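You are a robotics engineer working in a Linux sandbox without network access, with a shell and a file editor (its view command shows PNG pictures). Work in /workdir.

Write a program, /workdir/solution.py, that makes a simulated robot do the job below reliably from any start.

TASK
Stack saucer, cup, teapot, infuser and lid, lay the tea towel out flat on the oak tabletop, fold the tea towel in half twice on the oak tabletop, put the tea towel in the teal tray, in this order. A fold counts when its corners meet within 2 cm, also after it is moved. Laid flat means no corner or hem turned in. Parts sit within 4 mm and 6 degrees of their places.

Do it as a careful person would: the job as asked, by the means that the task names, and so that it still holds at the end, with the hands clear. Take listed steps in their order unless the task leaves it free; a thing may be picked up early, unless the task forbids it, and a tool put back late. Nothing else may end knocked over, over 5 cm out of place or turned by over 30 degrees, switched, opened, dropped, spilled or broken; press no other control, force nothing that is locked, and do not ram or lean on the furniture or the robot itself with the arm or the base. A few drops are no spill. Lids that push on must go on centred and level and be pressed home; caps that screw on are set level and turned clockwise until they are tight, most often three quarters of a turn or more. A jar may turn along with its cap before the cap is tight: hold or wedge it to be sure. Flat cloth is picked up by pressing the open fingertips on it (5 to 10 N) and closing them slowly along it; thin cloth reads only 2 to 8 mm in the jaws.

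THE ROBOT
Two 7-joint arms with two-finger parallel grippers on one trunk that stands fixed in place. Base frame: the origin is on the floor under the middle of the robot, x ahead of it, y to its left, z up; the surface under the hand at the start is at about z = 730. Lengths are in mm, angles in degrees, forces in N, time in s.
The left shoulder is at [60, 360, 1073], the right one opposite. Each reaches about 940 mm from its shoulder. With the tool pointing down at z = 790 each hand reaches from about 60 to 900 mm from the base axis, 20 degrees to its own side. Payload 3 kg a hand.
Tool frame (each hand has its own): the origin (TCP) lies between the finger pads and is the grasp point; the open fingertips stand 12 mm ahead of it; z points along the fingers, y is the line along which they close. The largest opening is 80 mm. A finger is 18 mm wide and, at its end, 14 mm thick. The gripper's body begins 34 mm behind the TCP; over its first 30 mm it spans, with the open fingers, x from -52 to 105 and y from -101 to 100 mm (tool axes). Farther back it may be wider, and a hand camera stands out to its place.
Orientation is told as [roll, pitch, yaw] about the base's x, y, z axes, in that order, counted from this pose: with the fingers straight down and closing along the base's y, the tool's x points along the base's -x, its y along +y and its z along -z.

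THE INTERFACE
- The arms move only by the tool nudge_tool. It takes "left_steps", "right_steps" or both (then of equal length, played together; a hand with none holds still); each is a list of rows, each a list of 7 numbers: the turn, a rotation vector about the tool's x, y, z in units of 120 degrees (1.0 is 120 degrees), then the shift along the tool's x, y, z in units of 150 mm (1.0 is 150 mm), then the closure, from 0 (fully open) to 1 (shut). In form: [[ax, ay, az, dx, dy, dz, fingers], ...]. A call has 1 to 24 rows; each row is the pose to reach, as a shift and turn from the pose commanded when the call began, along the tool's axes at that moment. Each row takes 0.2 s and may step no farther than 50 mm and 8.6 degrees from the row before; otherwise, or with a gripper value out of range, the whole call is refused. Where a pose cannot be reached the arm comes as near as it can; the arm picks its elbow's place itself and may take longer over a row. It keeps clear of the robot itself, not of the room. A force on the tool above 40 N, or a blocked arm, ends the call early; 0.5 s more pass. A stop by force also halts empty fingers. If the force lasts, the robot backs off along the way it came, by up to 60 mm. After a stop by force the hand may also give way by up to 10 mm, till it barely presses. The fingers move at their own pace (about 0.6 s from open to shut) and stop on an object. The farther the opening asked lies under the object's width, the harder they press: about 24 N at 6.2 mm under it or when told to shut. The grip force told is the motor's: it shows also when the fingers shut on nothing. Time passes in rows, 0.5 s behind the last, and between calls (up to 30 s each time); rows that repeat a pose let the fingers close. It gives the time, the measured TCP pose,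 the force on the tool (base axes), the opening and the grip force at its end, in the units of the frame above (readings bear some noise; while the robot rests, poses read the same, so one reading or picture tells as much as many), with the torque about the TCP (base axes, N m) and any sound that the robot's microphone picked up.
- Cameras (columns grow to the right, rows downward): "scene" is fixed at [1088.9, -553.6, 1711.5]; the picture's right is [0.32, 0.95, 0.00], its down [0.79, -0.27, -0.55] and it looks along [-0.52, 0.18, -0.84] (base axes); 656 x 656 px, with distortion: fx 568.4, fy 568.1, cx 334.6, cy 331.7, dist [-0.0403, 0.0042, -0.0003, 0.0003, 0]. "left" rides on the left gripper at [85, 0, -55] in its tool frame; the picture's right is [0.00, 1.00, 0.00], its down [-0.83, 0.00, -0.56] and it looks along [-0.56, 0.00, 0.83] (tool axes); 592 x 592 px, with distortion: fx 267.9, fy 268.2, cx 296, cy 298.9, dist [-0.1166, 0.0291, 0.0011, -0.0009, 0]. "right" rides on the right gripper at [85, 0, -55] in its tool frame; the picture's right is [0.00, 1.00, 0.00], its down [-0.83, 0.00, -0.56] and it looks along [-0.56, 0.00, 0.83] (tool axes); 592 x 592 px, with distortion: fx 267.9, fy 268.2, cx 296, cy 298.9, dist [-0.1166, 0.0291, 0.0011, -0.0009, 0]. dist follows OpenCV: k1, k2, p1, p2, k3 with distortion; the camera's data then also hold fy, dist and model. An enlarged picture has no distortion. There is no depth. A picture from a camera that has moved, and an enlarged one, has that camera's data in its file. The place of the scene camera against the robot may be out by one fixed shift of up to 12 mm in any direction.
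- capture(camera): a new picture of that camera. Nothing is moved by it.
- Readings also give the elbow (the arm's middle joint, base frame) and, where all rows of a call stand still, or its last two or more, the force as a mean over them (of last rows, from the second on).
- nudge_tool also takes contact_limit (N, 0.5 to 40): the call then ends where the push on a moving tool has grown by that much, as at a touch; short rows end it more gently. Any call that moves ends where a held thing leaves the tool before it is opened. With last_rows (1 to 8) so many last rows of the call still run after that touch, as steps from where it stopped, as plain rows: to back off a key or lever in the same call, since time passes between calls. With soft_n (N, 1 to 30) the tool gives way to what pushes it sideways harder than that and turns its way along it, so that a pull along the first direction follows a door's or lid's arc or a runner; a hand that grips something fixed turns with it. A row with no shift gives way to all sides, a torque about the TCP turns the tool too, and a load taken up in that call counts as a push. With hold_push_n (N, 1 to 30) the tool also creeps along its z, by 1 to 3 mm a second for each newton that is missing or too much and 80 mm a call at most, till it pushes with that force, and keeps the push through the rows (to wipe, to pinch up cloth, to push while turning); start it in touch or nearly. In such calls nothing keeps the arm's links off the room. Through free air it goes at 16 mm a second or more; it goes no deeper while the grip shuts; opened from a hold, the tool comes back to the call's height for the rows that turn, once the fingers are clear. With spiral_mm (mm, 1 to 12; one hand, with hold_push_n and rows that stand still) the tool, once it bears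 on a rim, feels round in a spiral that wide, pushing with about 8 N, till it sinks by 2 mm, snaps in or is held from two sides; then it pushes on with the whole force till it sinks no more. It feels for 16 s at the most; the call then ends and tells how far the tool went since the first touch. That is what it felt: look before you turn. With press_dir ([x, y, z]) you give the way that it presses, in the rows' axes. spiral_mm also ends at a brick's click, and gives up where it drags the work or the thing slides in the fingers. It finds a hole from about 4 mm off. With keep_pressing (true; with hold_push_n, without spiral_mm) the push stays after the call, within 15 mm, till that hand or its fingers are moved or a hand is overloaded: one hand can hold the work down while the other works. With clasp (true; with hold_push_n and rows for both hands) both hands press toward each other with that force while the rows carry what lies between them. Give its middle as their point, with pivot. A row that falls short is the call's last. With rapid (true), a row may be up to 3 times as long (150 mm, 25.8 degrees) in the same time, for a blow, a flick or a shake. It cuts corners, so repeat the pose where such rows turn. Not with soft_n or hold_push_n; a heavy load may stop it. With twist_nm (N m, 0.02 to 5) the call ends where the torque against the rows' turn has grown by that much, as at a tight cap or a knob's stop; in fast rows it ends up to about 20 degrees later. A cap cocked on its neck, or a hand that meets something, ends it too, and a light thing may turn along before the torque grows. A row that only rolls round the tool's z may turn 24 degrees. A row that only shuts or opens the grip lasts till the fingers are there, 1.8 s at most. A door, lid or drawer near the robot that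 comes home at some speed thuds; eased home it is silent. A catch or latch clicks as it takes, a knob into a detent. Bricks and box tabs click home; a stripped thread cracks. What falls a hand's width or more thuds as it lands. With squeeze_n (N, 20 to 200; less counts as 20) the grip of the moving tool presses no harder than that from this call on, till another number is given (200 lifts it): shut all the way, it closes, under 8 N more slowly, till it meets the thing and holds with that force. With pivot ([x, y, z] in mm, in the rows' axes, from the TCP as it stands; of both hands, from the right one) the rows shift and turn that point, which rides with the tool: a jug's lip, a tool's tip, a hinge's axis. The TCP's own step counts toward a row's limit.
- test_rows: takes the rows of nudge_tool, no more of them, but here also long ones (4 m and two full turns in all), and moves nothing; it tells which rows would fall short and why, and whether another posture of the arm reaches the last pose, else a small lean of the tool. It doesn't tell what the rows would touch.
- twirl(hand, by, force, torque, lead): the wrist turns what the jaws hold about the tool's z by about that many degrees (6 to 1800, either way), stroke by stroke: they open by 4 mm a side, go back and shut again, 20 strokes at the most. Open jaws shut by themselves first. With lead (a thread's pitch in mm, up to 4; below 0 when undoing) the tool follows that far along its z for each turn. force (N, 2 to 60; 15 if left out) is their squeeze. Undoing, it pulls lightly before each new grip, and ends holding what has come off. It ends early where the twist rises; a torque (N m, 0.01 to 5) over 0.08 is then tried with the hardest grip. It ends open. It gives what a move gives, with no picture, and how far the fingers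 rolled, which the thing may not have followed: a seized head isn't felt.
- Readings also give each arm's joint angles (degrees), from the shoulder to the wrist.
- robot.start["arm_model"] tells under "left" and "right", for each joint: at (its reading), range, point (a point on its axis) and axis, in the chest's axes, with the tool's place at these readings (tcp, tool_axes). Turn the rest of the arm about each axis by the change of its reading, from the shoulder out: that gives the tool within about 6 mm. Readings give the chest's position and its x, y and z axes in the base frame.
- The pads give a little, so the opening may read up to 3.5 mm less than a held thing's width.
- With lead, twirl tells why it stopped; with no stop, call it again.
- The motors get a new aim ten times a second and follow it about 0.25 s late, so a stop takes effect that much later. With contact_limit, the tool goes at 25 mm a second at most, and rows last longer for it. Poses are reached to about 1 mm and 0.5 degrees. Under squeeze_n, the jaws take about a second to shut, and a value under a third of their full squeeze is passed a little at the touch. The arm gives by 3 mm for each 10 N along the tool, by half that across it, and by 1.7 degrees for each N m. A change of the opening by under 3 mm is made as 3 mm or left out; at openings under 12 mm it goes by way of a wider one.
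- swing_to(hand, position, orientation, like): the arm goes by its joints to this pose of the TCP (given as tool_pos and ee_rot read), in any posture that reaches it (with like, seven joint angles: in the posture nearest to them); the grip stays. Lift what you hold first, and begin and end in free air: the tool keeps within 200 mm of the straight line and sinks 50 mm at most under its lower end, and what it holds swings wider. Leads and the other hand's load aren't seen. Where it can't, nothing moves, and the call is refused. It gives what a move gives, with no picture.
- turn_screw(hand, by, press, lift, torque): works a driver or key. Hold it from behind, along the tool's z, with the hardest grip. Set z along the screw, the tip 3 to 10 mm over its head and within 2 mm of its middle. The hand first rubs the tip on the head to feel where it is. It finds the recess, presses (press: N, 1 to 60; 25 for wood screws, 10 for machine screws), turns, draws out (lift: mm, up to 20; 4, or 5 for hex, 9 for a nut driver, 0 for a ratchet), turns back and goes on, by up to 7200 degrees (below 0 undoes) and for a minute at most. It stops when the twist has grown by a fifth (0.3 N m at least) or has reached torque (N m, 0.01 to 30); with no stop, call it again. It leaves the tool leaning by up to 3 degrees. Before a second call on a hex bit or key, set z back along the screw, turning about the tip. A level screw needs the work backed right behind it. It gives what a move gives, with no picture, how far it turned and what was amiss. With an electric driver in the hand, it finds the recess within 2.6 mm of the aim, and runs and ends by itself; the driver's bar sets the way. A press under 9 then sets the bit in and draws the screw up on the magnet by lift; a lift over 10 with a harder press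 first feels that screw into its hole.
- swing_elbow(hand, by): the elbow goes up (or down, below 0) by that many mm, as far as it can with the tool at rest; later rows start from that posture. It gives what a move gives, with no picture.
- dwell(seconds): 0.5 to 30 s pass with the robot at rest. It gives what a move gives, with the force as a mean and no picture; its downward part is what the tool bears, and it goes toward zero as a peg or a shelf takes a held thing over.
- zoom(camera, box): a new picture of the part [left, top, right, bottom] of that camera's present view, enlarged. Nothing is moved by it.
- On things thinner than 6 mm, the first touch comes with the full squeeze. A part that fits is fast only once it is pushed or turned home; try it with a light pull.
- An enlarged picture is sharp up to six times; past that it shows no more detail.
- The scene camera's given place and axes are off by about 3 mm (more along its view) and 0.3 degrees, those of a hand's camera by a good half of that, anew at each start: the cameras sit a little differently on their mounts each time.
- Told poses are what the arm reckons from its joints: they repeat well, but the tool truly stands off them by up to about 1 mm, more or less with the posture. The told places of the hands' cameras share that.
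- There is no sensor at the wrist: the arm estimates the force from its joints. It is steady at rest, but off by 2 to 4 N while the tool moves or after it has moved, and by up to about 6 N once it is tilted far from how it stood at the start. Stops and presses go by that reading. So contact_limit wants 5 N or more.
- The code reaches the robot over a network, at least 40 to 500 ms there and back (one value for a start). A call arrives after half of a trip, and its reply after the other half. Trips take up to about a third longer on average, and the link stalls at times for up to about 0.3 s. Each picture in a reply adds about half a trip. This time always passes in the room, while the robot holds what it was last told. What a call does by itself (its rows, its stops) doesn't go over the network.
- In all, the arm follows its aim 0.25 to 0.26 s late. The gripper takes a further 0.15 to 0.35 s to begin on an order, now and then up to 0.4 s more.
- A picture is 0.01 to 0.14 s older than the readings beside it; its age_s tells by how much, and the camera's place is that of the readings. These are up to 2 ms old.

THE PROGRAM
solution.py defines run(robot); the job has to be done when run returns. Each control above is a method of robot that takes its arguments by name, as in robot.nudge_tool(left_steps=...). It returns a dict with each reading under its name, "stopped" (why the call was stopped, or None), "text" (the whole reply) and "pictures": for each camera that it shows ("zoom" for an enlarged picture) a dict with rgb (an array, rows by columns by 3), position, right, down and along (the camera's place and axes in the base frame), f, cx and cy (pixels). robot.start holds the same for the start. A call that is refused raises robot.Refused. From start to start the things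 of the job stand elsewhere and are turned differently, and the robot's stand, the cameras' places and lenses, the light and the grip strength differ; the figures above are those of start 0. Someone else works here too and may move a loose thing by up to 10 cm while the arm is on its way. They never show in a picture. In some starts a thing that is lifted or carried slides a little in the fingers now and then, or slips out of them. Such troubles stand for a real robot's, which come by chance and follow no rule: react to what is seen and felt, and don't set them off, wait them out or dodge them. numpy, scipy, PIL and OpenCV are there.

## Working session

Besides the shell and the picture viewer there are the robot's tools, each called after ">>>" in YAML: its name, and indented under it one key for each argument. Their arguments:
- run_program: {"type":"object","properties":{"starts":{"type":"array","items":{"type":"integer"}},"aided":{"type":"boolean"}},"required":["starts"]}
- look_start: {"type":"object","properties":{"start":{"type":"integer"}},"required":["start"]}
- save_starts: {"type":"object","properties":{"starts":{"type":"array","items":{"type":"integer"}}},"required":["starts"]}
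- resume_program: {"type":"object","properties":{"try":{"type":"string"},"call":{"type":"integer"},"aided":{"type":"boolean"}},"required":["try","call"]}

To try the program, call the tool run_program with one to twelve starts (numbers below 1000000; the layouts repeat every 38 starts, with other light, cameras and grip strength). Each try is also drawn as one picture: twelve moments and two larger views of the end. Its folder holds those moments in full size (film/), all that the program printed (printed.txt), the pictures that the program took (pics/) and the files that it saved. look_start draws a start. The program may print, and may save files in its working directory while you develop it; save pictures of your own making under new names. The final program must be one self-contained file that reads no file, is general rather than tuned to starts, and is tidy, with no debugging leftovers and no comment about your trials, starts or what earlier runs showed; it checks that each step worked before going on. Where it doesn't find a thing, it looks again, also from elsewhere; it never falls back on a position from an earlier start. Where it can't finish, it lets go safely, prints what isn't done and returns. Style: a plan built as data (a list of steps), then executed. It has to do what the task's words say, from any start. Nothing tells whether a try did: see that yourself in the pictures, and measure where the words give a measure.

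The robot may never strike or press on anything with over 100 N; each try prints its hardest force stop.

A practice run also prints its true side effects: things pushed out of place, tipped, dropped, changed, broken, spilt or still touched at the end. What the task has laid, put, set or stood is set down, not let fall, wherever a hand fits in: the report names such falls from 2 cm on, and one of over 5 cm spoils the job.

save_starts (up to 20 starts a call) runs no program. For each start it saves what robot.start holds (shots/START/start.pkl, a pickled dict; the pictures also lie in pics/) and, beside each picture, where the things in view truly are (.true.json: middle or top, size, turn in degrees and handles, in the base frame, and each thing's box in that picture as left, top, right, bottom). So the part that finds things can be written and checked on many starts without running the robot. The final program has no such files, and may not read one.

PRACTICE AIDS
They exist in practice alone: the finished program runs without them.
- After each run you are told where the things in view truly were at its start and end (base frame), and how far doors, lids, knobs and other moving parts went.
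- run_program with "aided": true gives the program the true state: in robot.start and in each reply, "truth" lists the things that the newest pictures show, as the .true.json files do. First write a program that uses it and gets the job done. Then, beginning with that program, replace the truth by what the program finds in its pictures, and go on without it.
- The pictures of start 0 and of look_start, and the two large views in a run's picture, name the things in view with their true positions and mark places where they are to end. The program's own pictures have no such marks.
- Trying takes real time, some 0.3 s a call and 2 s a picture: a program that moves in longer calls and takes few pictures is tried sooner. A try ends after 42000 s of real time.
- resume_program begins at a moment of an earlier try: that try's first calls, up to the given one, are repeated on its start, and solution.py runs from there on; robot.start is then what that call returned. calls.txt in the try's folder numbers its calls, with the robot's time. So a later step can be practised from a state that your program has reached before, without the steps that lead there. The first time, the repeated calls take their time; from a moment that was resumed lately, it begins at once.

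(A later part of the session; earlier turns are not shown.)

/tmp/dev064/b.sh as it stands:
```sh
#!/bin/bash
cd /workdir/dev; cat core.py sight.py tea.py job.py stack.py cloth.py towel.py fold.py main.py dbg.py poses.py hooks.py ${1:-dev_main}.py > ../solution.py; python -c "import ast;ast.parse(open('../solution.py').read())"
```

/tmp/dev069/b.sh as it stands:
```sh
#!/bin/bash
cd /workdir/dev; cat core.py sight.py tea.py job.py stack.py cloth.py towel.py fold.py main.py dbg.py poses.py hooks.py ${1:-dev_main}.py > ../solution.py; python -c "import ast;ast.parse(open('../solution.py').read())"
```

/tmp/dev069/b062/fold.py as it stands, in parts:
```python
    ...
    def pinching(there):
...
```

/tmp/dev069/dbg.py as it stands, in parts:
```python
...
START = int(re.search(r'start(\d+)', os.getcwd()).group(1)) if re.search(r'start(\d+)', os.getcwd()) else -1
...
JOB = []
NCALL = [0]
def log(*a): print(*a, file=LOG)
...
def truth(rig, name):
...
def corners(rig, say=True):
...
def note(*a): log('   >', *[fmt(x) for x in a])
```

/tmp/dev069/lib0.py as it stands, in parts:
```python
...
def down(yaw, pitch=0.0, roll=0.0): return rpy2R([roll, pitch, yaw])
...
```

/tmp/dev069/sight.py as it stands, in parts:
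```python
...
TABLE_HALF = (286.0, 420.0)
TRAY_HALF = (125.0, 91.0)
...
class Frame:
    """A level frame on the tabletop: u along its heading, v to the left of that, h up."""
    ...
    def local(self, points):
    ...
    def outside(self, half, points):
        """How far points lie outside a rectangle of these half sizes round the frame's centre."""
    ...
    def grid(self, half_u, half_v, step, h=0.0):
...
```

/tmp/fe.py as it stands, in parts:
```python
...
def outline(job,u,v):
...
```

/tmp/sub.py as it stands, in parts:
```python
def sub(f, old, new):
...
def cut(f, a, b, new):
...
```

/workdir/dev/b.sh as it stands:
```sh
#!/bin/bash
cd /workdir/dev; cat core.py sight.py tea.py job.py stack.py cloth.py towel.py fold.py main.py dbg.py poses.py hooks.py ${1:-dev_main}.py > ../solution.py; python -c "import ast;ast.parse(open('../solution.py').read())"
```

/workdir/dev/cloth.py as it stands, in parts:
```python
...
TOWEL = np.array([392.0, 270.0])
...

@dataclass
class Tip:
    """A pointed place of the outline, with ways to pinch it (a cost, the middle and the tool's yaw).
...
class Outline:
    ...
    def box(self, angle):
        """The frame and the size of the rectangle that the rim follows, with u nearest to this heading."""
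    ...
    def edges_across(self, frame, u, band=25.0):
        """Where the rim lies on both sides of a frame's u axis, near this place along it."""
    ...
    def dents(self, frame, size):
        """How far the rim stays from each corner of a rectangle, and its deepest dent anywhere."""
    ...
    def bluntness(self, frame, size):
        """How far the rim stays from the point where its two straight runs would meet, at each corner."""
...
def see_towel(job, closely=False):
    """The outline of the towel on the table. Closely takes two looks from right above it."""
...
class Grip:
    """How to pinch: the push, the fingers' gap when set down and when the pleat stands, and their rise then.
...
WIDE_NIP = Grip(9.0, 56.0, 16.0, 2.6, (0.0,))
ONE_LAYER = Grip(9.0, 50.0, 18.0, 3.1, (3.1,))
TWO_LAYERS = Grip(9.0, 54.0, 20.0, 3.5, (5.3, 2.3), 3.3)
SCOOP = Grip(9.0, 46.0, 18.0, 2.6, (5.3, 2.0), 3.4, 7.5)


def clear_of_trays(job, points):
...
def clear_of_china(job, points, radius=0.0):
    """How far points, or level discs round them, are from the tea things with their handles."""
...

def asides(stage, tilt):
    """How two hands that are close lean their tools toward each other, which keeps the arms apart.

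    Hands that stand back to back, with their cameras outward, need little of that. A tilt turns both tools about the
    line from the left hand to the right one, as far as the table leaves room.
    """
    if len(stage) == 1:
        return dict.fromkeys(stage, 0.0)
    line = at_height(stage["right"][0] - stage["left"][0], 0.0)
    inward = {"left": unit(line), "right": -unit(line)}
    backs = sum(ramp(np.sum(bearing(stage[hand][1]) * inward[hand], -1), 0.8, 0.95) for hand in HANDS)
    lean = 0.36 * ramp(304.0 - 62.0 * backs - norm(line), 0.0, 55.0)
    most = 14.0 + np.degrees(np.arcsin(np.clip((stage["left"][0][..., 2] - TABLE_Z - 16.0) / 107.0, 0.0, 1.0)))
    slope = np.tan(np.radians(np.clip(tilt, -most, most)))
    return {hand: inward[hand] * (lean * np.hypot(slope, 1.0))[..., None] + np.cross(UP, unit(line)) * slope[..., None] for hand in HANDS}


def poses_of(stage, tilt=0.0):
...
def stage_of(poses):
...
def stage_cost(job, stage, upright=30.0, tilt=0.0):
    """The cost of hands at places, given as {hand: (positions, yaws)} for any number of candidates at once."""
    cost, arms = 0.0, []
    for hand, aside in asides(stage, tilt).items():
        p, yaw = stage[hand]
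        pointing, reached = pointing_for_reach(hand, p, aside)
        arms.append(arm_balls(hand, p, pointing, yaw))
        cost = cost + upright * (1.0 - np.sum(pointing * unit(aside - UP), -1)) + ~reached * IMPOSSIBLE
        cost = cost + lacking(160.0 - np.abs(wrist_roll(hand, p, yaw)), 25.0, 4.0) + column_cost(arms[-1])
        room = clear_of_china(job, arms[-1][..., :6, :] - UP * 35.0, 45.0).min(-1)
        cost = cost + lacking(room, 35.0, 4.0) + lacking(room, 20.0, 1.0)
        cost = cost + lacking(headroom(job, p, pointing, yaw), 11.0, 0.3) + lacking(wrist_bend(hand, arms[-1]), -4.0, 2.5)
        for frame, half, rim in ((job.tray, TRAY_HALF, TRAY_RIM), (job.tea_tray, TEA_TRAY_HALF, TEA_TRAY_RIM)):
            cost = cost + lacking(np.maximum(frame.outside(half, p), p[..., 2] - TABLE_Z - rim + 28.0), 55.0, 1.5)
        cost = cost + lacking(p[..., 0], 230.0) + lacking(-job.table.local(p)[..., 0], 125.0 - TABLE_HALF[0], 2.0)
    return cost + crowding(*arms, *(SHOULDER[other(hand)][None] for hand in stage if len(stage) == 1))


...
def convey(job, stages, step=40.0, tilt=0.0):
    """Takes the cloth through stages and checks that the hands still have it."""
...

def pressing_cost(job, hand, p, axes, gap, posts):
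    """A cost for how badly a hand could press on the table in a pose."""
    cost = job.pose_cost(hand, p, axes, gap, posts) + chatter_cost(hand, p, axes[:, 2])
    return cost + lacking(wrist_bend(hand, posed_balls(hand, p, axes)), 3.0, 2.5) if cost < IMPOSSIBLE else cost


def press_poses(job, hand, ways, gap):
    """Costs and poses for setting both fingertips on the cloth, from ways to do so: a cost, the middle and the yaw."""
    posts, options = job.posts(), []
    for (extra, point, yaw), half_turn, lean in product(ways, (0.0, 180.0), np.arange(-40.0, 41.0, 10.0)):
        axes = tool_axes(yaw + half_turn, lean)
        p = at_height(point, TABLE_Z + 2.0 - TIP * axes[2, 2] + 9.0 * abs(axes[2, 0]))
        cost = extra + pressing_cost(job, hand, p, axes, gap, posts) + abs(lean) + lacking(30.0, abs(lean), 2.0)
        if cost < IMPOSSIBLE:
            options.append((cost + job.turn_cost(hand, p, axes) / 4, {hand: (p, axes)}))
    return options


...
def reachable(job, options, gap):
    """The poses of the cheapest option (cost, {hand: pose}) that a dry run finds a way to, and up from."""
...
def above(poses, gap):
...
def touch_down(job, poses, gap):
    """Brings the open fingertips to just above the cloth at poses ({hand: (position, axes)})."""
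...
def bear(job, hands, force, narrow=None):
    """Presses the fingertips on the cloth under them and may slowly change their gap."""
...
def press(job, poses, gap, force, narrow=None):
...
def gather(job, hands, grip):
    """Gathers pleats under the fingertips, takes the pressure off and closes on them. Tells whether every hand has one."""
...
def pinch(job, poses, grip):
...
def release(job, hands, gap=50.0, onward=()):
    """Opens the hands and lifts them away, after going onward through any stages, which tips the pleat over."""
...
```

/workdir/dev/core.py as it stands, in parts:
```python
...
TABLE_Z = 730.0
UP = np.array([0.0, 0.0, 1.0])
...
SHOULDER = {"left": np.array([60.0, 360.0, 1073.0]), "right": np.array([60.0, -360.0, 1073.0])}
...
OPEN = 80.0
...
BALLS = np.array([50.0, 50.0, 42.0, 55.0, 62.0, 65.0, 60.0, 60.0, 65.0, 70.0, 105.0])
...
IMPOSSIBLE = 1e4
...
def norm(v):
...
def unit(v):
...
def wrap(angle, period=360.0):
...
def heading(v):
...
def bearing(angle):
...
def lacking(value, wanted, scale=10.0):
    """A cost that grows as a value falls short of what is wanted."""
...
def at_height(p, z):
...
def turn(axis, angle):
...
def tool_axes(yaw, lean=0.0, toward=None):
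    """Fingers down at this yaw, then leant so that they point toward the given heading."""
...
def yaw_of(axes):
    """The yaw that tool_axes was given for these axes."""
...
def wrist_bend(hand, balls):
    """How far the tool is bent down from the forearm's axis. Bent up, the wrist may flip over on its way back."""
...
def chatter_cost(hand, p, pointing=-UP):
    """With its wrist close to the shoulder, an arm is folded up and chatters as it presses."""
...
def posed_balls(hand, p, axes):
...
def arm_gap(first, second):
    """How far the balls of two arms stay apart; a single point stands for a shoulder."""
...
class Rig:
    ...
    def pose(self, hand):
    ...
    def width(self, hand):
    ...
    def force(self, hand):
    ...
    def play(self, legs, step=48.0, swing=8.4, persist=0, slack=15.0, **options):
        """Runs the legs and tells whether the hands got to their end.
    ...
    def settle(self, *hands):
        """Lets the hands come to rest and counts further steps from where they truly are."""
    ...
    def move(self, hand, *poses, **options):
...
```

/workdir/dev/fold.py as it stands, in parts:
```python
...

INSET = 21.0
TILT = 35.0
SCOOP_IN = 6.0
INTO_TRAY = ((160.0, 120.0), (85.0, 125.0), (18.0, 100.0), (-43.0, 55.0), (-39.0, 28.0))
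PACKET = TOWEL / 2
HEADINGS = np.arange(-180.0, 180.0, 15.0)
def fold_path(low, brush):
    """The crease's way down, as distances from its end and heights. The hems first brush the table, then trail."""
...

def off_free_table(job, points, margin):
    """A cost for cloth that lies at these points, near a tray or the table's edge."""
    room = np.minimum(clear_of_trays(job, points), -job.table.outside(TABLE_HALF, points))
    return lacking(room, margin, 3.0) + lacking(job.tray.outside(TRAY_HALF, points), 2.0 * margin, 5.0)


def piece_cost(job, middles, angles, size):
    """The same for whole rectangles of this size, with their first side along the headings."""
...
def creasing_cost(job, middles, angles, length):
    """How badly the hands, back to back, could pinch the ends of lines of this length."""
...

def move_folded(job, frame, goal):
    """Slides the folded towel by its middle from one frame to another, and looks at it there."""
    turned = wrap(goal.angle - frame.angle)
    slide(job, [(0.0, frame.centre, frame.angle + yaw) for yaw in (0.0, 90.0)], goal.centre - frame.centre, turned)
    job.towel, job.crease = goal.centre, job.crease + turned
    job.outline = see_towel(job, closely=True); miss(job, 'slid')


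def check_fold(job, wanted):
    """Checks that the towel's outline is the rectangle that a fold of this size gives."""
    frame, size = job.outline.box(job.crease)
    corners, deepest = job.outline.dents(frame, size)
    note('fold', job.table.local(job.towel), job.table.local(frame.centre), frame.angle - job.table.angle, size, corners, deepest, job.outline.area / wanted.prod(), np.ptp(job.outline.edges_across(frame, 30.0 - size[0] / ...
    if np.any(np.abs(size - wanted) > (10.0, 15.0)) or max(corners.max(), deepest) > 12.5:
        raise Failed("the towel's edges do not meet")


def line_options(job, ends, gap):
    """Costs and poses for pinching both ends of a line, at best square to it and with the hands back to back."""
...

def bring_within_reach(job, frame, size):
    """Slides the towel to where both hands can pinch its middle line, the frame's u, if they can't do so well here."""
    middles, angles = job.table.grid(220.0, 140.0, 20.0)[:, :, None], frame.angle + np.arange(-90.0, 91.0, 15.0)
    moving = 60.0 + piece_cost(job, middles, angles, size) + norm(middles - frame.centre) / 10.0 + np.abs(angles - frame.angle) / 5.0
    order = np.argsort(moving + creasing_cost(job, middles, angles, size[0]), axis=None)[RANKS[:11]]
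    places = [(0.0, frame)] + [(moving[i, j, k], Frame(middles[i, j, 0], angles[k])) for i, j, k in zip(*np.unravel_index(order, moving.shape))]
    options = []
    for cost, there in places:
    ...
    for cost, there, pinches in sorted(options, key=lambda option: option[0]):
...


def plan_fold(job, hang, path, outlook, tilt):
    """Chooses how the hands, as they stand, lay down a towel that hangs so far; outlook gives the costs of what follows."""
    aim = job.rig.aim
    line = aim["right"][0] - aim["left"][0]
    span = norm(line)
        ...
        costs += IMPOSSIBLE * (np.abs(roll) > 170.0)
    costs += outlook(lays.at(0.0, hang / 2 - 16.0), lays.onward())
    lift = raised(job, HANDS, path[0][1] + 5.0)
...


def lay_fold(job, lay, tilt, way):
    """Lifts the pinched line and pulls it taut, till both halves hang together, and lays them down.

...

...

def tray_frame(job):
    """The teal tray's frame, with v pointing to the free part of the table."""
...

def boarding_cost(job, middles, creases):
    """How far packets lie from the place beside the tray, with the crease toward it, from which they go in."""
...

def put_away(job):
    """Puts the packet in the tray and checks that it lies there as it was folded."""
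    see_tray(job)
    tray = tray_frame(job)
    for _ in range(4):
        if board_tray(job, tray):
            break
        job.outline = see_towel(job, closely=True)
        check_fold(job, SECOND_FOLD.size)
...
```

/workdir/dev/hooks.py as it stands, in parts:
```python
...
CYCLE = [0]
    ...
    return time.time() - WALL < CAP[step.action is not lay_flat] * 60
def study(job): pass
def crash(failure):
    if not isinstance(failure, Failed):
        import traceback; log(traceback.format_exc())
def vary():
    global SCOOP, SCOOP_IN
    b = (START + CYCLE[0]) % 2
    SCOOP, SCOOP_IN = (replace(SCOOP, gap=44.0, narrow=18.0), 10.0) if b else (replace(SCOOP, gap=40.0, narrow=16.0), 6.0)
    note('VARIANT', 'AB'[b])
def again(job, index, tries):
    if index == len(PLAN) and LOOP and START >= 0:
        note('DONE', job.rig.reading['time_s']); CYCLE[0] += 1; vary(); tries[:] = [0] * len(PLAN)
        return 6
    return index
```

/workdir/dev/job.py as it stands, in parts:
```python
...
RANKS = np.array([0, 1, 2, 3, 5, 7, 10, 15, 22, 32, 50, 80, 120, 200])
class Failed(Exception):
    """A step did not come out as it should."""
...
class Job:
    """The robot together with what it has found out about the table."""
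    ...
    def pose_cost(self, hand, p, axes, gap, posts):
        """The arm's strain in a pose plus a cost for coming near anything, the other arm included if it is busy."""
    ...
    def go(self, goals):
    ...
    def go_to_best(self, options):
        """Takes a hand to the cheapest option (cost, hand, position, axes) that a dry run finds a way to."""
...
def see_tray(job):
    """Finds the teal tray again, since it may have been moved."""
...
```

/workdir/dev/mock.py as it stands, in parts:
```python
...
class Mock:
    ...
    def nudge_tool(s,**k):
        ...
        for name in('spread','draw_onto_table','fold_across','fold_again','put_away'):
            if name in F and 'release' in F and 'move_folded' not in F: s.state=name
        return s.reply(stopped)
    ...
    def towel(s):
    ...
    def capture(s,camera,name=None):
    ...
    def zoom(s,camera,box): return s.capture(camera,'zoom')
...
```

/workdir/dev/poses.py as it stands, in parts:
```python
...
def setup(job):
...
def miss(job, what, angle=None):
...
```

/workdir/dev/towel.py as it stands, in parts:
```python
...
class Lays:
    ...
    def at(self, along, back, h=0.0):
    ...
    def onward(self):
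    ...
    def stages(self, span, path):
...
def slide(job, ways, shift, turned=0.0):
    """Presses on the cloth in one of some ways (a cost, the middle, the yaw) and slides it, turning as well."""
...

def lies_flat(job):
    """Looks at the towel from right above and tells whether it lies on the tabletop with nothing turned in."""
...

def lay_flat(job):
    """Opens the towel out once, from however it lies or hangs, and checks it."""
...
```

```bash
cd /workdir; awk '/^#/{n=substr($1,2)+0} n>=428 && n<=600 && /^   >/{print n, $0}' runs/072_start612/log.txt | grep -vE "choose|STEP|gathered|> towel|> look" | cut -c1-190 | head -50
```

```text
430    > TRUE[[-278,127,6],[-279,-143,1],[115,-148,1],[100,107,20]] 1.0 outline(101% sure 1.00)
430    > flat [-79.5, -11.6, 0.0] -0.12 [397.4, 271.0] [4.2, 0.4, 8.0, 14.4] 10.77 [3.7, 0.9, 5.8, 14.4] TRUE[[-278,127,6],[-279,-143,1],[115,-148,1],[100,107,20]] 1.0
430    > FAILED lay the tea towel out flat a corner or hem of the towel is turned in 700.70
430    > reach 0 41.38 ((r [-79.5, -11.6] -0.12 20.00))
440    > TRUE[[-313,121,-12],[-283,-147,1],[58,-136,1],[43,117,20]] 0.89 outline(92% sure 1.00)
440    > reach 0 185.89 ((l [-281.8, 96.1] 15.77 0.08) (r [-260.2, -122.7] -43.44 40.00))
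450    > pinch 0.00 ((2.20 31.10) (1.90 31.10)) TRUE[[-309,101,14],[-297,-128,-6],[61,-137,1],[42,118,20]] 0.91
453    > convey TRUE[[42,77,404],[44,-127,379],[66,-133,82],[94,117,111]] 0.15
454    > stretch 225.73 TRUE[[40,94,404],[52,-137,373],[74,-136,84],[102,118,106]] 0.13
454    > edge l:c0@28 r:c1@53 sides[233,289,256,305] None 0.00 (101 42)
456    > convey TRUE[[-366,97,37],[-362,-133,-7],[-13,-146,1],[-31,109,20]] 0.88
457    > hidden 0.00
457    > share 270.00 TRUE[[-366,97,37],[-362,-133,-7],[-13,-146,1],[-31,109,20]] 0.88
465    > TRUE[[-301,124,-122],[-293,-143,-116],[-17,-144,1],[-37,111,20]] 0.71 outline(70% sure 1.00)
465    > laid outline(70% sure 1.00) TRUE[[-301,124,-122],[-293,-143,-116],[-17,-144,1],[-37,111,20]] 0.71
465    > draw 1.32 [-37.3, -9.8, 0.0] [103.0, -12.0, 0.0]
465    > reach 0 0.14 ((r [-37.3, -9.8] 1.32 0.08))
477    > TRUE[[-276,127,5],[-273,-145,1],[120,-146,1],[103,109,20]] 1.0 outline(102% sure 1.00)
477    > flat [-75.8, -10.9, 0.0] 0.35 [398.4, 272.7] [4.8, 1.3, 8.8, 15.0] 11.78 [4.3, 0.3, 5.9, 14.5] TRUE[[-276,127,5],[-273,-145,1],[120,-146,1],[103,109,20]] 1.0
477    > FAILED lay the tea towel out flat a corner or hem of the towel is turned in 784.10
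477    > reach 0 41.38 ((r [-75.8, -10.9] 0.35 20.00))
487    > TRUE[[-294,127,5],[-272,-146,1],[59,-136,1],[43,118,20]] 0.86 outline(89% sure 1.00)
487    > reach 0 8.69 ((r [25.5, -125.2] -90.00 0.08))
495    > pinch 0.00 ((2.60 31.20)) TRUE[[-293,127,5],[-272,-146,1],[38,-136,1],[48,111,20]] 0.87
496    > station right 0 25.71 [-120.0, 220.0, 390.0]
499    > convey TRUE[[-60,192,418],[-145,206,505],[-117,219,818],[-108,220,630]] 0.1
507    > lowest [545.3, -222.1, 1151.8] LOW0[545,-228,1149] next+85 True length 429.18
511    > air 0.00 1.90 l:c0@27 r:c2@29 sides[119,314,188,219] 
512    > level l:c0@26 r:c2@29 sides[125,302,176,218]
512    > trail cost (4.32 683.02) (left) 0.00
514    > convey TRUE[[-194,106,277],[-209,23,179],[-109,-247,246],[-162,-91,190]] 0.29
515    > stretch 442.38 TRUE[[-207,153,278],[-189,-43,130],[-104,-294,259],[-149,-117,232]] 0.2
515    > crown l:c0@26 r:c2@22 sides[246,294,184,280] left -1.0
516    > convey TRUE[[36,217,56],[-47,-5,4],[141,-226,46],[86,-56,15]] 0.31
523    > tips ([-25.4, -162.3, 0.0] [-79.8, 40.5, 0.0]) (([-66.0, 28.0] 99 128) ([159.0, -187.0] 94 100) ([188.0, -145.0] 124 94)) TRUE[[35,215,50],[-70,30,4],[151,-184,14],[69,-2,13]] 0.36
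523    > reach 0 11.55 ((r [-35.1, 23.0] 61.70 0.08))
531    > pinch 0.00 ((2.20 30.90)) TRUE[[35,216,50],[-53,22,1],[151,-184,14],[66,0,13]] 0.35
534    > convey TRUE[[38,75,416],[53,-111,398],[37,-132,69],[62,87,78]] 0.12
535    > stretch 230.83 TRUE[[36,96,413],[55,-126,400],[49,-146,67],[78,89,70]] 0.08
535    > edge l:c0@26 r:c1@26 sides[223,333,236,345] left -0.00 (99 -153)
537    > convey TRUE[[-367,95,42],[-353,-125,17],[-12,-176,1],[-7,79,15]] 0.88
538    > hidden 0.00
538    > share 275.00 TRUE[[-367,95,42],[-353,-126,17],[-12,-176,1],[-6,79,15]] 0.88
546    > TRUE[[-301,138,-90],[-287,-128,-112],[-16,-175,1],[-9,79,15]] 0.76 outline(74% sure 1.00)
546    > laid outline(74% sure 1.00) TRUE[[-301,138,-90],[-287,-128,-112],[-16,-175,1],[-9,79,15]] 0.76
546    > draw -6.23 [-19.2, -33.0, 0.0] [103.0, -12.0, 0.0]
546    > reach 0 1.36 ((r [-19.2, -33.0] -6.23 0.08))
558    > TRUE[[-280,117,6],[-275,-154,2],[119,-153,1],[98,100,15]] 0.99 outline(102% sure 1.00)
558    > flat [-78.3, -19.4, 0.0] 0.68 [397.6, 273.4] [5.3, 1.0, 6.8, 15.7] 12.29 [5.1, 1.2, 4.1, 14.8] TRUE[[-280,117,6],[-275,-154,2],[119,-153,1],[98,100,15]] 0.99
558    > FAILED lay the tea towel out flat a corner or hem of the towel is turned in 924.00
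```

```bash
cd /workdir/dev; mkdir -p b078; cp *.py b078/ 2>/dev/null; cat > /tmp/ed1.py <<'EOF'
exec(open('/tmp/sub.py').read())
# ---- cloth.py
sub('cloth.py', '''def asides(stage, tilt):''', '''def forearm_cost(job, balls):
    """A cost that grows as the wrist or the forearm nears the tea things. The balls leave some 12 mm to spare."""
    room = clear_of_china(job, balls - UP * BALLS[:, None], BALLS)[..., 3:].min(-1)
    return lacking(room, 10.0, 3.0) + (room < -12.0) * IMPOSSIBLE


def asides(stage, tilt):''')
sub('cloth.py', '''        cost = cost + lacking(room, 35.0, 4.0) + lacking(room, 20.0, 1.0)
''', '''        cost = cost + lacking(room, 35.0, 4.0) + lacking(room, 20.0, 1.0) + np.minimum(forearm_cost(job, arms[-1]), 300.0)
''')
cut('cloth.py', 'def pressing_cost(', 'def press_poses(', '''def pressing_cost(job, hand, p, axes, gap, posts):
    """A cost for how badly a hand could press on the table in a pose. No tray's rim may be near or between the fingers."""
    cost = job.pose_cost(hand, p, axes, gap, posts) + chatter_cost(hand, p, axes[:, 2])
    if cost >= IMPOSSIBLE:
        return cost
    balls, across = posed_balls(hand, p, axes), p + np.linspace(-1.0, 1.0, 11)[:, None] * axes[:, 1] * (gap / 2 + 14.0)
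    cost += (np.abs(clear_of_trays(job, across)).min() < 18.0) * IMPOSSIBLE
    return cost + lacking(wrist_bend(hand, balls), 3.0, 2.5) + forearm_cost(job, balls)


''')
sub('cloth.py', 'product(ways, (0.0, 180.0), np.arange(-40.0, 41.0, 10.0)):', 'product(ways, (0.0, 180.0), PRESSING_LEANS):')
sub('cloth.py', '''SCOOP = Grip(9.0, 46.0, 18.0, 2.6, (5.3, 2.0), 3.4, 7.5)
''', '''SCOOP = Grip(9.0, 45.0, 18.0, 2.6, (5.3, 2.0), 3.4, 7.5)
PRESSING_LEANS = (-40.0, -30.0, -20.0, -12.0, -6.0, 0.0, 6.0, 12.0, 20.0, 30.0, 40.0)
''')
# ---- fold.py
cut('fold.py', 'INSET = 21.0', 'PACKET = ', '''INSET = 21.0
RIDGE = 70.0
SCOOP_IN = 10.5
INTO_TRAY = ((135.0, 122.0), (85.0, 125.0), (18.0, 100.0), (-43.0, 55.0), (-39.0, 28.0))
''')
cut('fold.py', '@dataclass\nclass Fold:', 'def off_free_table(', '''def pinch_single(job, poses):
    """Pinches both ends of a line on one layer of cloth."""
    pinch(job, poses, ONE_LAYER)


def pinch_double(job, poses):
    """Pinches a line on two layers: first its creased end, which is lifted so that both rise in a ridge to the open end.

    A pleat there that has not taken both layers is smoothed out and made again with a harder push.
    """
    rig, grip = job.rig, TWO_LAYERS
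    second, first = sorted(HANDS, key=lambda hand: poses[hand][0] @ bearing(job.crease))
    if not any(pinch(job, {first: poses[first]}, WIDE_NIP) for _ in range(2)):
        raise Failed("the towel's crease was not gripped")
    (p, axes), line = rig.aim[first], at_height(poses[second][0] - poses[first][0], 0.0)
    top = p + UP * RIDGE + unit(line) * (norm(line) - np.sqrt(norm(line) ** 2 - RIDGE ** 2) - 2.0)
    leant = poses_of({first: (top, yaw_of(axes)), second: stage_of(poses)[second]})[first][1]
    axes = max(axes, leant, key=lambda x: arm_gap(posed_balls(first, top, x), posed_balls(second, *poses[second])))
    rig.move(first, (top, axes), step=20.0, persist=2); miss(job, 'ridge')
    open_end = {second: poses[second]}
    touch_down(job, open_end, grip.gap)
    for push in grip.push + np.array([0.0, 3.0, 6.0]):
        if gather(job, open_end, replace(grip, push=push)):
            return
        miss(job, 'thin')
        release(job, [second], grip.narrow)
        press(job, open_end, grip.narrow, push, grip.gap + 4.0); miss(job, 'smoothed')
    raise Failed("the towel's middle line was not gripped")


@dataclass
class Fold:
    """How a fold is made: the pinching and how far in from each end, the way down, and the size that it gives.

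    The half that comes to lie below takes the longer way round the bend at the table. So it is given a little more
    cloth (bias), and the tools are tilted toward the trailing cloth, which adds a bend the other way.
    """
    pinching: object
    insets: tuple
    path: tuple
    size: np.ndarray
    bias: float
    tilt: float


FIRST_FOLD = Fold(pinch_single, (INSET, INSET), fold_path(194.0, 55.0), TOWEL / (2, 1) + 4.0, 2.0, 35.0)
SECOND_FOLD = Fold(pinch_double, (INSET + 6.0, INSET - 4.0), fold_path(120.0, 85.0), PACKET[::-1] + 4.0, 3.5, 35.0)


''')
cut('fold.py', 'def move_folded(', 'def check_fold(', '''def move_towel(job, frame, goal):
    """Slides the towel by its middle from one frame to another, by at most a quarter turn at a time, and looks at it there."""
    turned = wrap(goal.angle - frame.angle)
    if abs(turned) > 100.0:
        halfway = Frame(goal.centre, frame.angle + turned / 2)
        move_towel(job, frame, halfway)
        return move_towel(job, job.outline.box(halfway.angle)[0], goal)
    slide(job, [(0.0, frame.centre, frame.angle + yaw) for yaw in (0.0, 90.0)], goal.centre - frame.centre, turned)
    job.towel, job.crease = goal.centre, goal.angle
    job.outline = see_towel(job, closely=True); miss(job, 'slid')


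''')
cut('fold.py', 'def bring_within_reach(', 'def plan_fold(', '''def bring_within_reach(job, reluctance):
    """Slides the towel to where both hands can pinch its middle line, if that is so much easier than where it lies."""
    frame, size = job.outline.box(job.crease)
    middles, angles = job.table.grid(220.0, 140.0, 20.0)[:, :, None], frame.angle + np.arange(-90.0, 91.0, 15.0)
    moving = reluctance + piece_cost(job, middles, angles, size) + norm(middles - frame.centre) / 10.0 + np.abs(angles - frame.angle) / 5.0
    order = np.argsort(moving + creasing_cost(job, middles, angles, size[0]), axis=None)[RANKS[:11]]
    places = [(0.0, frame)] + [(moving[i, j, k], Frame(middles[i, j, 0], angles[k])) for i, j, k in zip(*np.unravel_index(order, moving.shape))]
    options = []
    for cost, there in places:
        if not options or cost < options[0][0] + 60.0:
            pinches = line_options(job, there.at(np.array([-1.0, 1.0]) * (size[0] / 2 - INSET), 0.0), 60.0)
            options += [(cost + min(more for more, _ in pinches), there, pinches)] if pinches else []
    for cost, there, pinches in sorted(options, key=lambda option: option[0]):
        with suppress(Stuck):
            reachable(job, sorted(pinches, key=lambda option: option[0])[:3], 60.0)
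            break
    else:
        raise Failed("no place was found to fold the towel")
    note('within', cost, job.table.local(there.centre), there.angle - job.table.angle, there is frame)
    if there is not frame:
        move_towel(job, frame, there)


''')
sub('fold.py', '''def plan_fold(job, hang, path, outlook, tilt):
    """Chooses how the hands, as they stand, lay down a towel that hangs so far; outlook gives the costs of what follows."""
    aim = job.rig.aim
''', '''def plan_fold(job, way, outlook, tilt):
    """Chooses how the hands, as they stand, lay the fold down; outlook gives the costs of what follows."""
    aim, path = job.rig.aim, way.path
''')
sub('fold.py', 'lays.at(0.0, hang / 2 - 16.0)', 'lays.at(0.0, way.size[0] / 2 - 16.0)')
cut('fold.py', 'def lay_fold(', 'def tray_frame(', '''def lay_fold(job, poses, lay, tilt, way):
    """Lifts the line that was pinched at these poses, till both halves hang together, and lays them down."""
    lift = {hand: (at_height(p, TABLE_Z + way.path[0][1] + 5.0), yaw) for hand, (p, yaw) in stage_of(poses).items()}
    *stages, tipping = lay.stages(norm(lift["left"][0] - lift["right"][0]), way.path)
    convey(job, [lift], 28.0); peek(job, way)
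    convey(job, [lift] + stages, 28.0, tilt * lay.side); miss(job, 'down', lay.onward())
    release(job, HANDS, 24.0, [tipping])


def fold(job, way, outlook):
    """Folds the towel on the middle line that runs along job.crease, and checks the outline that this gives."""
    frame, size = job.outline.box(job.crease)
    places = (size[0] / 2 - np.array(way.insets)) * (-1.0, 1.0)
    ends = [frame.at(u, job.outline.edges_across(frame, u * 0.8).mean()) for u in places]
    note('ends', [job.table.local(e) for e in ends], 'towel')
    poses = reachable(job, line_options(job, ends, 56.0), 56.0)
    job.go(above(poses, 56.0))
    try:
        lay, tilt = plan_fold(job, way, outlook, way.tilt)
    except Stuck:
        lay, tilt = plan_fold(job, way, outlook, way.tilt / 3)
    upper_half = np.cross(UP, unit(poses["right"][0] - poses["left"][0])) * lay.side
    poses = {hand: (p + upper_half * (way.bias + (way.tilt - tilt) / 15.0), axes) for hand, (p, axes) in poses.items()}
    note('tilt', tilt, way.bias)
    way.pinching(job, poses)
    miss(job, 'pinched', heading(-upper_half))
    job.crease = float(lay.onward())
    lay_fold(job, poses, lay, tilt, way)
    job.towel = lay.at(0.0, way.size[0] / 2 - 16.0)
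    job.outline = see_towel(job, closely=True)
    check_fold(job, way.size)


def fold_across(job):
    """Folds the flat towel so that its short edges meet, at best with its far end on top, since that may curl up."""
    def outlook(middles, creases):
        return np.minimum(creasing_cost(job, middles, creases, PACKET[0]), 80.0) + 10.0 * bearing(creases) @ job.table.u + 10.0

    job.crease = job.table.angle + 90.0
    bring_within_reach(job, 160.0)
    fold(job, FIRST_FOLD, outlook)


''')
cut('fold.py', 'def boarding_cost(', 'def put_away(', '''def tray_hand(job):
    return min(HANDS, key=lambda hand: norm(job.tray.centre - SHOULDER[hand]))


def boarding_cost(job, middles, creases):
    """How badly packets lie for being taken by the crease and drawn into the tray."""
    tray, grips = tray_frame(job), middles + bearing(creases) * (PACKET[1] / 2 - SCOOP_IN)
    along, back, _ = np.moveaxis(tray.local(grips), -1, 0)
    cost = np.minimum(np.abs(wrap(creases - tray.angle + 90.0)) / 2.0, 25.0) + np.hypot(along, back - 170.0) / 15.0
    return cost + lacking(back, 162.0, 3.0) + np.minimum(chatter_cost(tray_hand(job), grips), 90.0) / 3


def fold_again(job):
    """Folds the towel at right angles to its first crease."""
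    bring_within_reach(job, 60.0)
    fold(job, SECOND_FOLD, partial(boarding_cost, job))


def board_tray(job, tray):
    """Takes the packet by its last crease and draws it over the rim into the tray. Tells whether it was gripped."""
    hand, (frame, size) = tray_hand(job), job.outline.box(job.crease)
    places = tray.at(np.arange(-100.0, 101.0, 20.0), 235.0)
    costs = boarding_cost(job, places, tray.angle - 90.0)
    note('boarding', boarding_cost(job, frame.centre, frame.angle), costs.min(), tray.local(frame.centre), wrap(frame.angle - tray.angle + 90.0))
    if boarding_cost(job, frame.centre, frame.angle) > costs.min() + 16.0:
        move_towel(job, frame, Frame(places[np.argmin(costs)], tray.angle - 90.0))
        frame, size = job.outline.box(job.crease)
    grip = frame.at(size[0] / 2 - SCOOP_IN, 0.0)
    along, back, _ = tray.local(grip)
    path = [tray.at(along, max(back - 60.0, 160.0), 120.0)] + [tray.at(0.0, v, h) for v, h in INTO_TRAY]

    def stages_of(poses):
        p, yaw = stage_of(poses)[hand]
        return [{hand: (p + UP * 25.0, yaw)}] + [{hand: (q, yaw + tray.angle - 90.0 - frame.angle)} for q in path]

    options = press_poses(job, hand, [(0.0, grip, frame.angle + 90.0)], SCOOP.gap)
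    poses = reachable(job, [(cost + sum(stage_cost(job, x) for x in stages_of(poses)[1:5]), poses) for cost, poses in options], SCOOP.gap)
    gripped = pinch(job, poses, SCOOP)
    miss(job, 'scoop')
    if gripped:
        convey(job, stages_of(poses), step=20.0); miss(job, 'in')
        job.towel = tray.centre
    release(job, [hand], 26.0)
    return gripped


''')
sub('fold.py', '''    """Puts the packet in the tray and checks that it lies there as it was folded."""
    see_tray(job)
    tray = tray_frame(job)
    for _ in range(4):''', '''    """Puts the packet in the tray and checks that it lies there as it was folded.

    A crease that gives no grip on all four layers has a loose outer loop, so the corners of that packet do not meet.
    """
    see_tray(job)
    tray = tray_frame(job)
    for _ in range(2):''')
# ---- towel.py
cut('towel.py', 'def lies_flat(', 'def lay_flat(', '''def stroke_out(job, corner, inward, depth):
    """Strokes a corner that is turned up so far outward with shut fingers, and presses it down."""
    start, stroke = corner + inward * (2.0 * depth + 35.0), -inward * (depth + 35.0)
    posts, ways = job.posts(), [(0.0, start, heading(inward) + yaw) for yaw in (0.0, 90.0)]
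    poses = reachable(job, [(cost + pressing_cost(job, hand, poses[hand][0] + stroke, poses[hand][1], 0.0, posts), poses)
                            for hand in HANDS for cost, poses in press_poses(job, hand, ways, 0.0)], 0.0)
    (hand, (p, _)), = poses.items()
    touch_down(job, poses, 0.0)
    job.rig.move(hand, (p + UP * 3.5,), (p + UP * 3.5 + stroke,), step=10.0)
    bear(job, poses, 9.0)
    release(job, [hand], 0.0)


def lies_flat(job, strokes=2):
    """Looks from right above and tells whether the towel lies flat on the tabletop, after stroking out small flaws at corners."""
    job.outline = see_towel(job, closely=True)
    frame, size = job.outline.box(job.table.angle)
    (corners, deepest), blunt = job.outline.dents(frame, size), job.outline.bluntness(frame, size)
    note('flat', job.table.local(frame.centre), frame.angle - job.table.angle, size, corners, deepest, blunt, 'towel')
    on_top = job.table.outside(TABLE_HALF, job.outline.rim).max() < 6.0 and clear_of_trays(job, job.outline.rim).min() > -6.0
    if not on_top or np.any(size < TOWEL - 6.0) or corners.max() > 40.0:
        return False
    flaws = np.flatnonzero((blunt > 12.0) | (corners > 18.0))
    if not (strokes and len(flaws)):
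        return not len(flaws) and deepest < 13.0
    for i in flaws:
        signs = np.array(list(product((-1.0, 1.0), repeat=2))[i])
        with suppress(Stuck):
            stroke_out(job, frame.at(*signs * size / 2), unit(frame.centre - frame.at(*signs)), corners[i] + 3.0); miss(job, 'stroked')
    return lies_flat(job, strokes - 1)


''')
# ---- hooks
s = open('/workdir/dev/hooks.py').read()
i = s.index('def vary():'); j = s.index('def again(')
s = s[:i] + '''def vary():
    global SECOND_FOLD
    b = (START + CYCLE[0]) % 2
    SECOND_FOLD = replace(SECOND_FOLD, tilt=52.0, bias=2.5) if b else replace(SECOND_FOLD, tilt=35.0, bias=3.5)
    note('VARIANT', 'AB'[b])
def peek(job, way):
    if way.pinching is pinch_double and 'Mock' not in str(type(job.rig.robot)):
        C = np.array(truth(job.rig, 'tea towel')['own_corners'], float).mean(0)
        hem = min(HANDS, key=lambda h: norm(job.rig.pose(h)[0] - C)); job.rig.capture(hem); note('peek', hem); miss(job, 'hang', heading(job.rig.aim['right'][0] - job.rig.aim['left'][0]))
''' + s[j:]
s = s.replace('def study(job): pass\n', '''def study(job):
    frame, size = job.outline.box(job.crease)
    if size[0] > 170 or job.tray.outside(TRAY_HALF, frame.centre) < 0 or 'Mock' in str(type(job.rig.robot)) or STUDIED[0] == CYCLE[0] * 100 + job.rounds: return
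    STUDIED[0] = CYCLE[0] * 100 + job.rounds; keep = job.outline
    C = np.array(truth(job.rig, 'tea towel')['own_corners'], float).mean(0); side = np.sign(frame.local(C)[1]); corner = frame.at(-size[0] / 2 + 6, side * (size[1] / 2 - 3), 4.0)
    for name, out in STUDY_VIEWS:
        out = unit(frame.u * out[0] + frame.v * side * out[1]); posts = job.posts(); options = []
        for hand, skew, lean, far in product(HANDS, (0.0, -15.0, 15.0), (0.0, 10.0, 20.0), (70.0, 100.0)):
            way = turn(UP, skew) @ out; axes = tool_axes(heading(-way), lean); p = at_height(corner + way * far, TABLE_Z + 32.0)
            options.append((job.pose_cost(hand, p, axes, OPEN, posts) + forearm_cost(job, posed_balls(hand, p, axes)) + abs(skew) + abs(lean - 10) / 2 + far / 10, hand, p, axes))
        try: hand = job.go_to_best([o for o in options if o[0] < 150])
        except Failed: note('no study', name); continue
        job.rig.zoom(hand, corner, 40.0); note('STUDY', name, hand, NCALL[0], corner)
        job.rig.move(hand, (job.rig.aim[hand][0] + UP * 80.0,))
    job.outline = keep
STUDIED = [-1]
STUDY_VIEWS = [('hem', (0, 1)), ('edge', (-1, 0))]
''')
open('/workdir/dev/hooks.py', 'w').write(s)
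EOF
python /tmp/ed1.py; grep -n "move_folded\|TILT\b" *.py | grep -v "^e[0-9]\|^p[0-9]" | head; sed -i "s/'move_folded' not in F/'move_towel' not in F/" mock.py; cd /workdir; bash dev/b.sh; cd /tmp; python /workdir/dev/mock.py 3
```

```text
mock.py:44:            if name in F and 'release' in F and 'move_folded' not in F: s.state=name
   > FAILED lay the tea towel out flat a corner or hem of the towel is turned in 382.00
3 state put_away sim s 628 calls 345 cpu 37
```

```bash
cd /workdir; cat > dev/e46.py <<'EOF'

def run(robot):
    try:
        job = Job(robot); JOB.append(job); setup(job); rig = job.rig
        rig.gap = dict(left=54.0, right=54.0)
        C = np.array(truth(rig, 'tea towel')['own_corners'], float).mean(0)
        hem, cre = sorted(HANDS, key=lambda h: norm(rig.aim[h][0] - C))
        job.crease = heading(rig.aim[cre][0] - rig.aim[hem][0]); job.towel = at_height((rig.aim[cre][0] + rig.aim[hem][0]) / 2, TABLE_Z)
        job.outline = see_towel(job, closely=True)
        fold_again(job); put_away(job); note('DONE')
    except Exception:
        import traceback; log(traceback.format_exc())
EOF
bash dev/b.sh e46
```

```text
(no output)
```

>>> resume_program:
  try: "072_start620"
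  call: 296
  aided: true

```text
start 620: the program ran to its end; ended at 579 s after 43 calls; force stops 0; side effects: none; picture: runs/079_start620/film.png
truly, at the start (base frame, mm): blue-rimmed saucer middle [392.0, 152.0, 741.0], turned -45.0 degrees; wide teacup middle [488.0, 248.0, 759.0], turned 135.0 degrees; little teapot middle [496.0, 364.0, 770.0], turned -45.0 degrees; tea infuser middle [355.0, 288.0, 758.0], turned -45.0 degrees; teapot lid middle [293.0, 227.0, 748.0], turned -45.0 degrees; tea towel middle [610.0, 62.0, 748.0], its own corners [[541.0, 33.0, 731.0], [546.0, -38.0, 731.0], [641.0, -14.0, 759.0], [624.0, 179.0, 752.0]], 24% lying open; oak tabletop top [680.0, 114.0, 730.0], turned -45.0 degrees; basket top [817.0, -166.0, 734.0], turned -47.0 degrees; wooden tea tray middle [433.0, 260.0, 737.0], turned -45.0 degrees; teal tray middle [817.0, -166.0, 747.0], turned -47.0 degrees; coffee mill drawer middle [811.0, 589.0, 944.0], slid to -0.0 (shut 0.0, open 70.0); coffee mill middle [792.0, 608.0, 982.0], turned 45.0 degrees
truly, at the end (base frame, mm): blue-rimmed saucer middle [392.0, 152.0, 741.0], turned -45.0 degrees; wide teacup middle [383.0, 141.0, 764.0], turned -135.0 degrees; little teapot middle [392.0, 150.0, 817.0], turned 47.0 degrees; tea infuser middle [390.0, 151.0, 837.0], turned -46.0 degrees; teapot lid middle [390.0, 151.0, 869.0], turned -93.0 degrees; tea towel middle [664.0, 14.0, 735.0], its own corners [[699.0, -92.0, 731.0], [705.0, -89.0, 734.0], [685.0, -103.0, 732.0], [684.0, -98.0, 731.0]], 27% lying open; oak tabletop top [680.0, 114.0, 730.0], turned -45.0 degrees; basket top [817.0, -166.0, 734.0], turned -47.0 degrees; teal tray middle [817.0, -166.0, 747.0], turned -47.0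 degrees; cover board middle [974.0, 72.0, 607.0], turned -45.0 degrees; pepper mill middle [594.0, 750.0, 960.0], turned 45.0 degrees; pepper mill crank middle [619.0, 774.0, 1044.0], turned to 0.0 degrees (shut 0.0, open 360.0); folded orange t-shirt middle [946.0, -20.0, 479.0], turned -44.0 degrees; folded yellow t-shirt middle [950.0, -10.0, 458.0], turned -46.0 degrees; linen board middle [946.0, -13.0, 444.0], turned -45.0 degrees
truly, parts that move: coffee mill drawer slides from 0 (shut) to 70 (open) mm: -0 at the start, -0 to -0 on the way, -0 at the end; pepper mill crank turns from 0 (shut) to 360 (open) degrees: 0 at the start, 0 to 0 on the way, 0 at the end
```

```bash
cd /workdir; grep -E "^   >|Error|Failed|line " runs/079_start620/log.txt | grep -v "choose\|> towel" | cut -c1-220
```

```text
   > TRUE[[-174,-168,5],[-185,105,1],[-180,110,1],[-169,-166,1]] 0.52 outline(53% sure 1.00)
   > reach 0 14.38 ((l [-0.2, -24.4] -177.41 0.08) (r [-158.4, -31.6] 2.59 6.00))
   > within 14.38 [-79.3, -28.0, 0.0] 2.59 True
   > ends ([-152.4, -31.4, 0.0] [3.8, -24.4, 0.0]) TRUE[[-174,-168,5],[-185,105,1],[-180,110,1],[-169,-166,1]] 0.52
   > reach 0 15.00 ((l [3.8, -24.4] -177.42 0.08) (r [-152.4, -31.4] 2.58 6.00))
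   > tilt 35.00 3.50
   > gathered TRUE[[-160,-167,6],[-168,105,1],[-165,109,1],[-158,-165,1]] 0.46
   > pinch 0.00 ((2.50 37.00)) TRUE[[-152,-169,6],[-168,106,1],[-166,110,1],[-151,-166,1]] 0.47
   > MISS ridge [[-2,-136,4],[0,132,2],[2,137,1],[0,-133,1]] f1 [4,5] max 273 top 94 w [2.5] t 532.0
   > gathered TRUE[[-147,-151,4],[-158,85,2],[-158,90,1],[-145,-149,1]] 0.36
   > pinch 5.30 ((6.50 6.10)) TRUE[[-148,-151,4],[-158,73,3],[-157,89,1],[-146,-148,1]] 0.35
   > MISS pinched [[116,-1,4],[-107,-1,3],[-123,1,1],[114,1,1]] f1 [4,16] max 239 top 94 w [2.5, 6.5] t 545.4
   > convey TRUE[[-170,-57,28],[-170,-25,38],[-168,-25,15],[-170,-44,20]] 0.1
   > peek right
   > MISS hang [[4,15,28],[-1,-8,38],[-4,-9,15],[1,2,20]] f1 [15,23] max 28 top 163 w [2.5, 6.5] t 547.0
   > convey TRUE[[-146,-157,1],[-136,-159,11],[-164,-154,2],[-161,-149,1]] 0.24
   > MISS down [[6,-2,1],[15,-4,11],[-12,1,2],[-9,6,1]] f1 [17,29] max 29 top 33 w [2.2, 6.2] t 553.7
   > TRUE[[-132,-159,1],[-126,-161,4],[-150,-157,2],[-147,-153,1]] 0.27 outline(27% sure 1.00)
   > fold [-82.8, -59.4, 2.0] [-82.8, -57.9, 0.0] 3.37 [149.7, 192.7] [3.5, 6.5, 2.5, 5.4] 4.94 1.04 199.39 TRUE[[-132,-159,1],[-126,-161,4],[-150,-157,2],[-147,-153,1]] 0.27
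   > MISS fold [[7,-2,1],[13,-4,4],[-11,1,2],[-8,5,1]] f1 [16,24] max 24 top 24 w [] t 572.1
  File "solution.py", line 2812, in run
  File "solution.py", line 2560, in fold_again
  File "solution.py", line 2527, in fold
  File "solution.py", line 2432, in check_fold
  File "solution.py", line 2781, in study
  File "solution.py", line 292, in zoom
KeyError: 'right'
```

```bash
cd /workdir; cat > dev/e47.py <<'EOF'

RUN = int(re.search(r'(\d+)_start', os.getcwd()).group(1))
def run(robot):
    try:
        job = Job(robot); JOB.append(job); setup(job); rig = job.rig
        rig.gap = dict(left=54.0, right=54.0)
        poses = {h: (rig.aim[h][0] - UP * 60.0, rig.aim[h][1]) for h in HANDS}
        C0 = np.array(truth(rig, 'tea towel')['own_corners'], float); C = C0.mean(0)
        hem, cre = sorted(HANDS, key=lambda h: norm(poses[h][0] - C))
        job.crease = heading(poses[cre][0] - poses[hem][0]); F = Frame(poses[hem][0], job.crease)
        def state():
            L = F.local(np.array(truth(rig, 'tea towel')['own_corners'], float))[:, 1]
            return 'O%4d%4d I%4d%4d' % tuple(np.round(L[[0, 1, 3, 2]]))
        def tall(hand, pose, gap, narrow, rise, snap=False):
            s = [state()]
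            bear(job, [hand], 9.0, narrow); s.append(state())
            rig.settle(hand); p = rig.aim[hand][0]
            rig.play([{hand: (p + UP * (rise + 0.3 * np.clip(rig.force(hand)[2], 0, 9)),), 'rows': 3}]); rig.settle(hand); z = rig.aim[hand][0][2] - p[2]
            rig.play([{hand: (p + UP * rise,)}, {hand: (None, None, 5.3), 'rows': 3}, {hand: ()}], persist=2); s.append(state() + ' w%.1f/%d' % (rig.width(hand), rig.reading[hand + '_finger_force']))
            rig.play([{hand: (None, None, 0.0)}, {hand: ()}], persist=2); s.append(state() + ' w%.1f/%d' % (rig.width(hand), rig.reading[hand + '_finger_force']))
            if snap: rig.capture(hand)
            log('   > RES', hand[0], gap, narrow, rise, 'up %.1f' % (rig.pose(hand)[0][2] - p[2]), '#%d' % NCALL[0], ' | '.join(s))
        touch_down(job, {cre: poses[cre]}, 76.0); tall(cre, poses[cre], 76.0, 18.0, 11.0, True)
        p = rig.aim[cre][0]; h = 60.0
        rig.play([{cre: (p + UP * h - F.u * 12.0,)}], step=20.0, persist=2)
        V = [(76, 18, 13, 0), (76, 18, 13, 3.5), (76, 18, 8, -3.5), (66, 16, 11, 0), (66, 16, 11, -3.5), (46, 20, 5, 3.5), (54, 20, 8, 3.5), (76, 18, 13, -3.5)]
        for gap, narrow, rise, off in V:
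            L = F.local(np.array(truth(rig, 'tea towel')['own_corners'], float))
            pose = (poses[hem][0] + F.v * (L[:, 1].mean() + off), poses[hem][1])
            touch_down(job, {hem: pose}, float(gap)); tall(hem, pose, float(gap), float(narrow), float(rise), True)
            rig.play([{hem: (None, None, float(narrow))}]); rig.play([{hem: (pose[0] + UP * 5.0,)}])
            bear(job, [hem], 9.0, 80.0); rig.play([{hem: (pose[0] + UP * 30.0,)}])
    except Exception:
        import traceback; log(traceback.format_exc())
EOF
bash dev/b.sh e47
```

```text
(no output)
```

>>> resume_program:
  try: "072_start620"
  call: 296
  aided: true

```text
start 620: the program ran to its end; ended at 678 s after 93 calls; force stops 0; side effects: ts towel is still touched; picture: runs/080_start620/film.png
truly, at the start (base frame, mm): blue-rimmed saucer middle [392.0, 152.0, 741.0], turned -45.0 degrees; wide teacup middle [488.0, 248.0, 759.0], turned 135.0 degrees; little teapot middle [496.0, 364.0, 770.0], turned -45.0 degrees; tea infuser middle [355.0, 288.0, 758.0], turned -45.0 degrees; teapot lid middle [293.0, 227.0, 748.0], turned -45.0 degrees; tea towel middle [610.0, 62.0, 748.0], its own corners [[541.0, 33.0, 731.0], [546.0, -38.0, 731.0], [641.0, -14.0, 759.0], [624.0, 179.0, 752.0]], 24% lying open; oak tabletop top [680.0, 114.0, 730.0], turned -45.0 degrees; basket top [817.0, -166.0, 734.0], turned -47.0 degrees; wooden tea tray middle [433.0, 260.0, 737.0], turned -45.0 degrees; teal tray middle [817.0, -166.0, 747.0], turned -47.0 degrees; coffee mill drawer middle [811.0, 589.0, 944.0], slid to -0.0 (shut 0.0, open 70.0); coffee mill middle [792.0, 608.0, 982.0], turned 45.0 degrees
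truly, at the end (base frame, mm): blue-rimmed saucer middle [392.0, 152.0, 741.0], turned -45.0 degrees; wide teacup middle [383.0, 141.0, 764.0], turned -135.0 degrees; little teapot middle [392.0, 150.0, 817.0], turned 47.0 degrees; tea infuser middle [390.0, 151.0, 837.0], turned -46.0 degrees; teapot lid middle [390.0, 151.0, 869.0], turned -93.0 degrees; tea towel middle [653.0, 50.0, 751.0], its own corners [[697.0, -92.0, 733.0], [520.0, 105.0, 731.0], [520.0, 125.0, 731.0], [682.0, -82.0, 731.0]], 35% lying open; oak tabletop top [680.0, 114.0, 730.0], turned -45.0 degrees; basket top [817.0, -166.0, 734.0], turned -47.0 degrees; teal tray middle [817.0, -166.0, 747.0], turned -47.0 degrees; wooden tea tray middle [433.0, 260.0, 737.0], turned -45.0 degrees; cover board middle [974.0, 72.0, 607.0], turned -45.0 degrees; folded orange t-shirt middle [946.0, -20.0, 479.0], turned -44.0 degrees
truly, parts that move: coffee mill drawer slides from 0 (shut) to 70 (open) mm: -0 at the start, -0 to -0 on the way, -0 at the end
```

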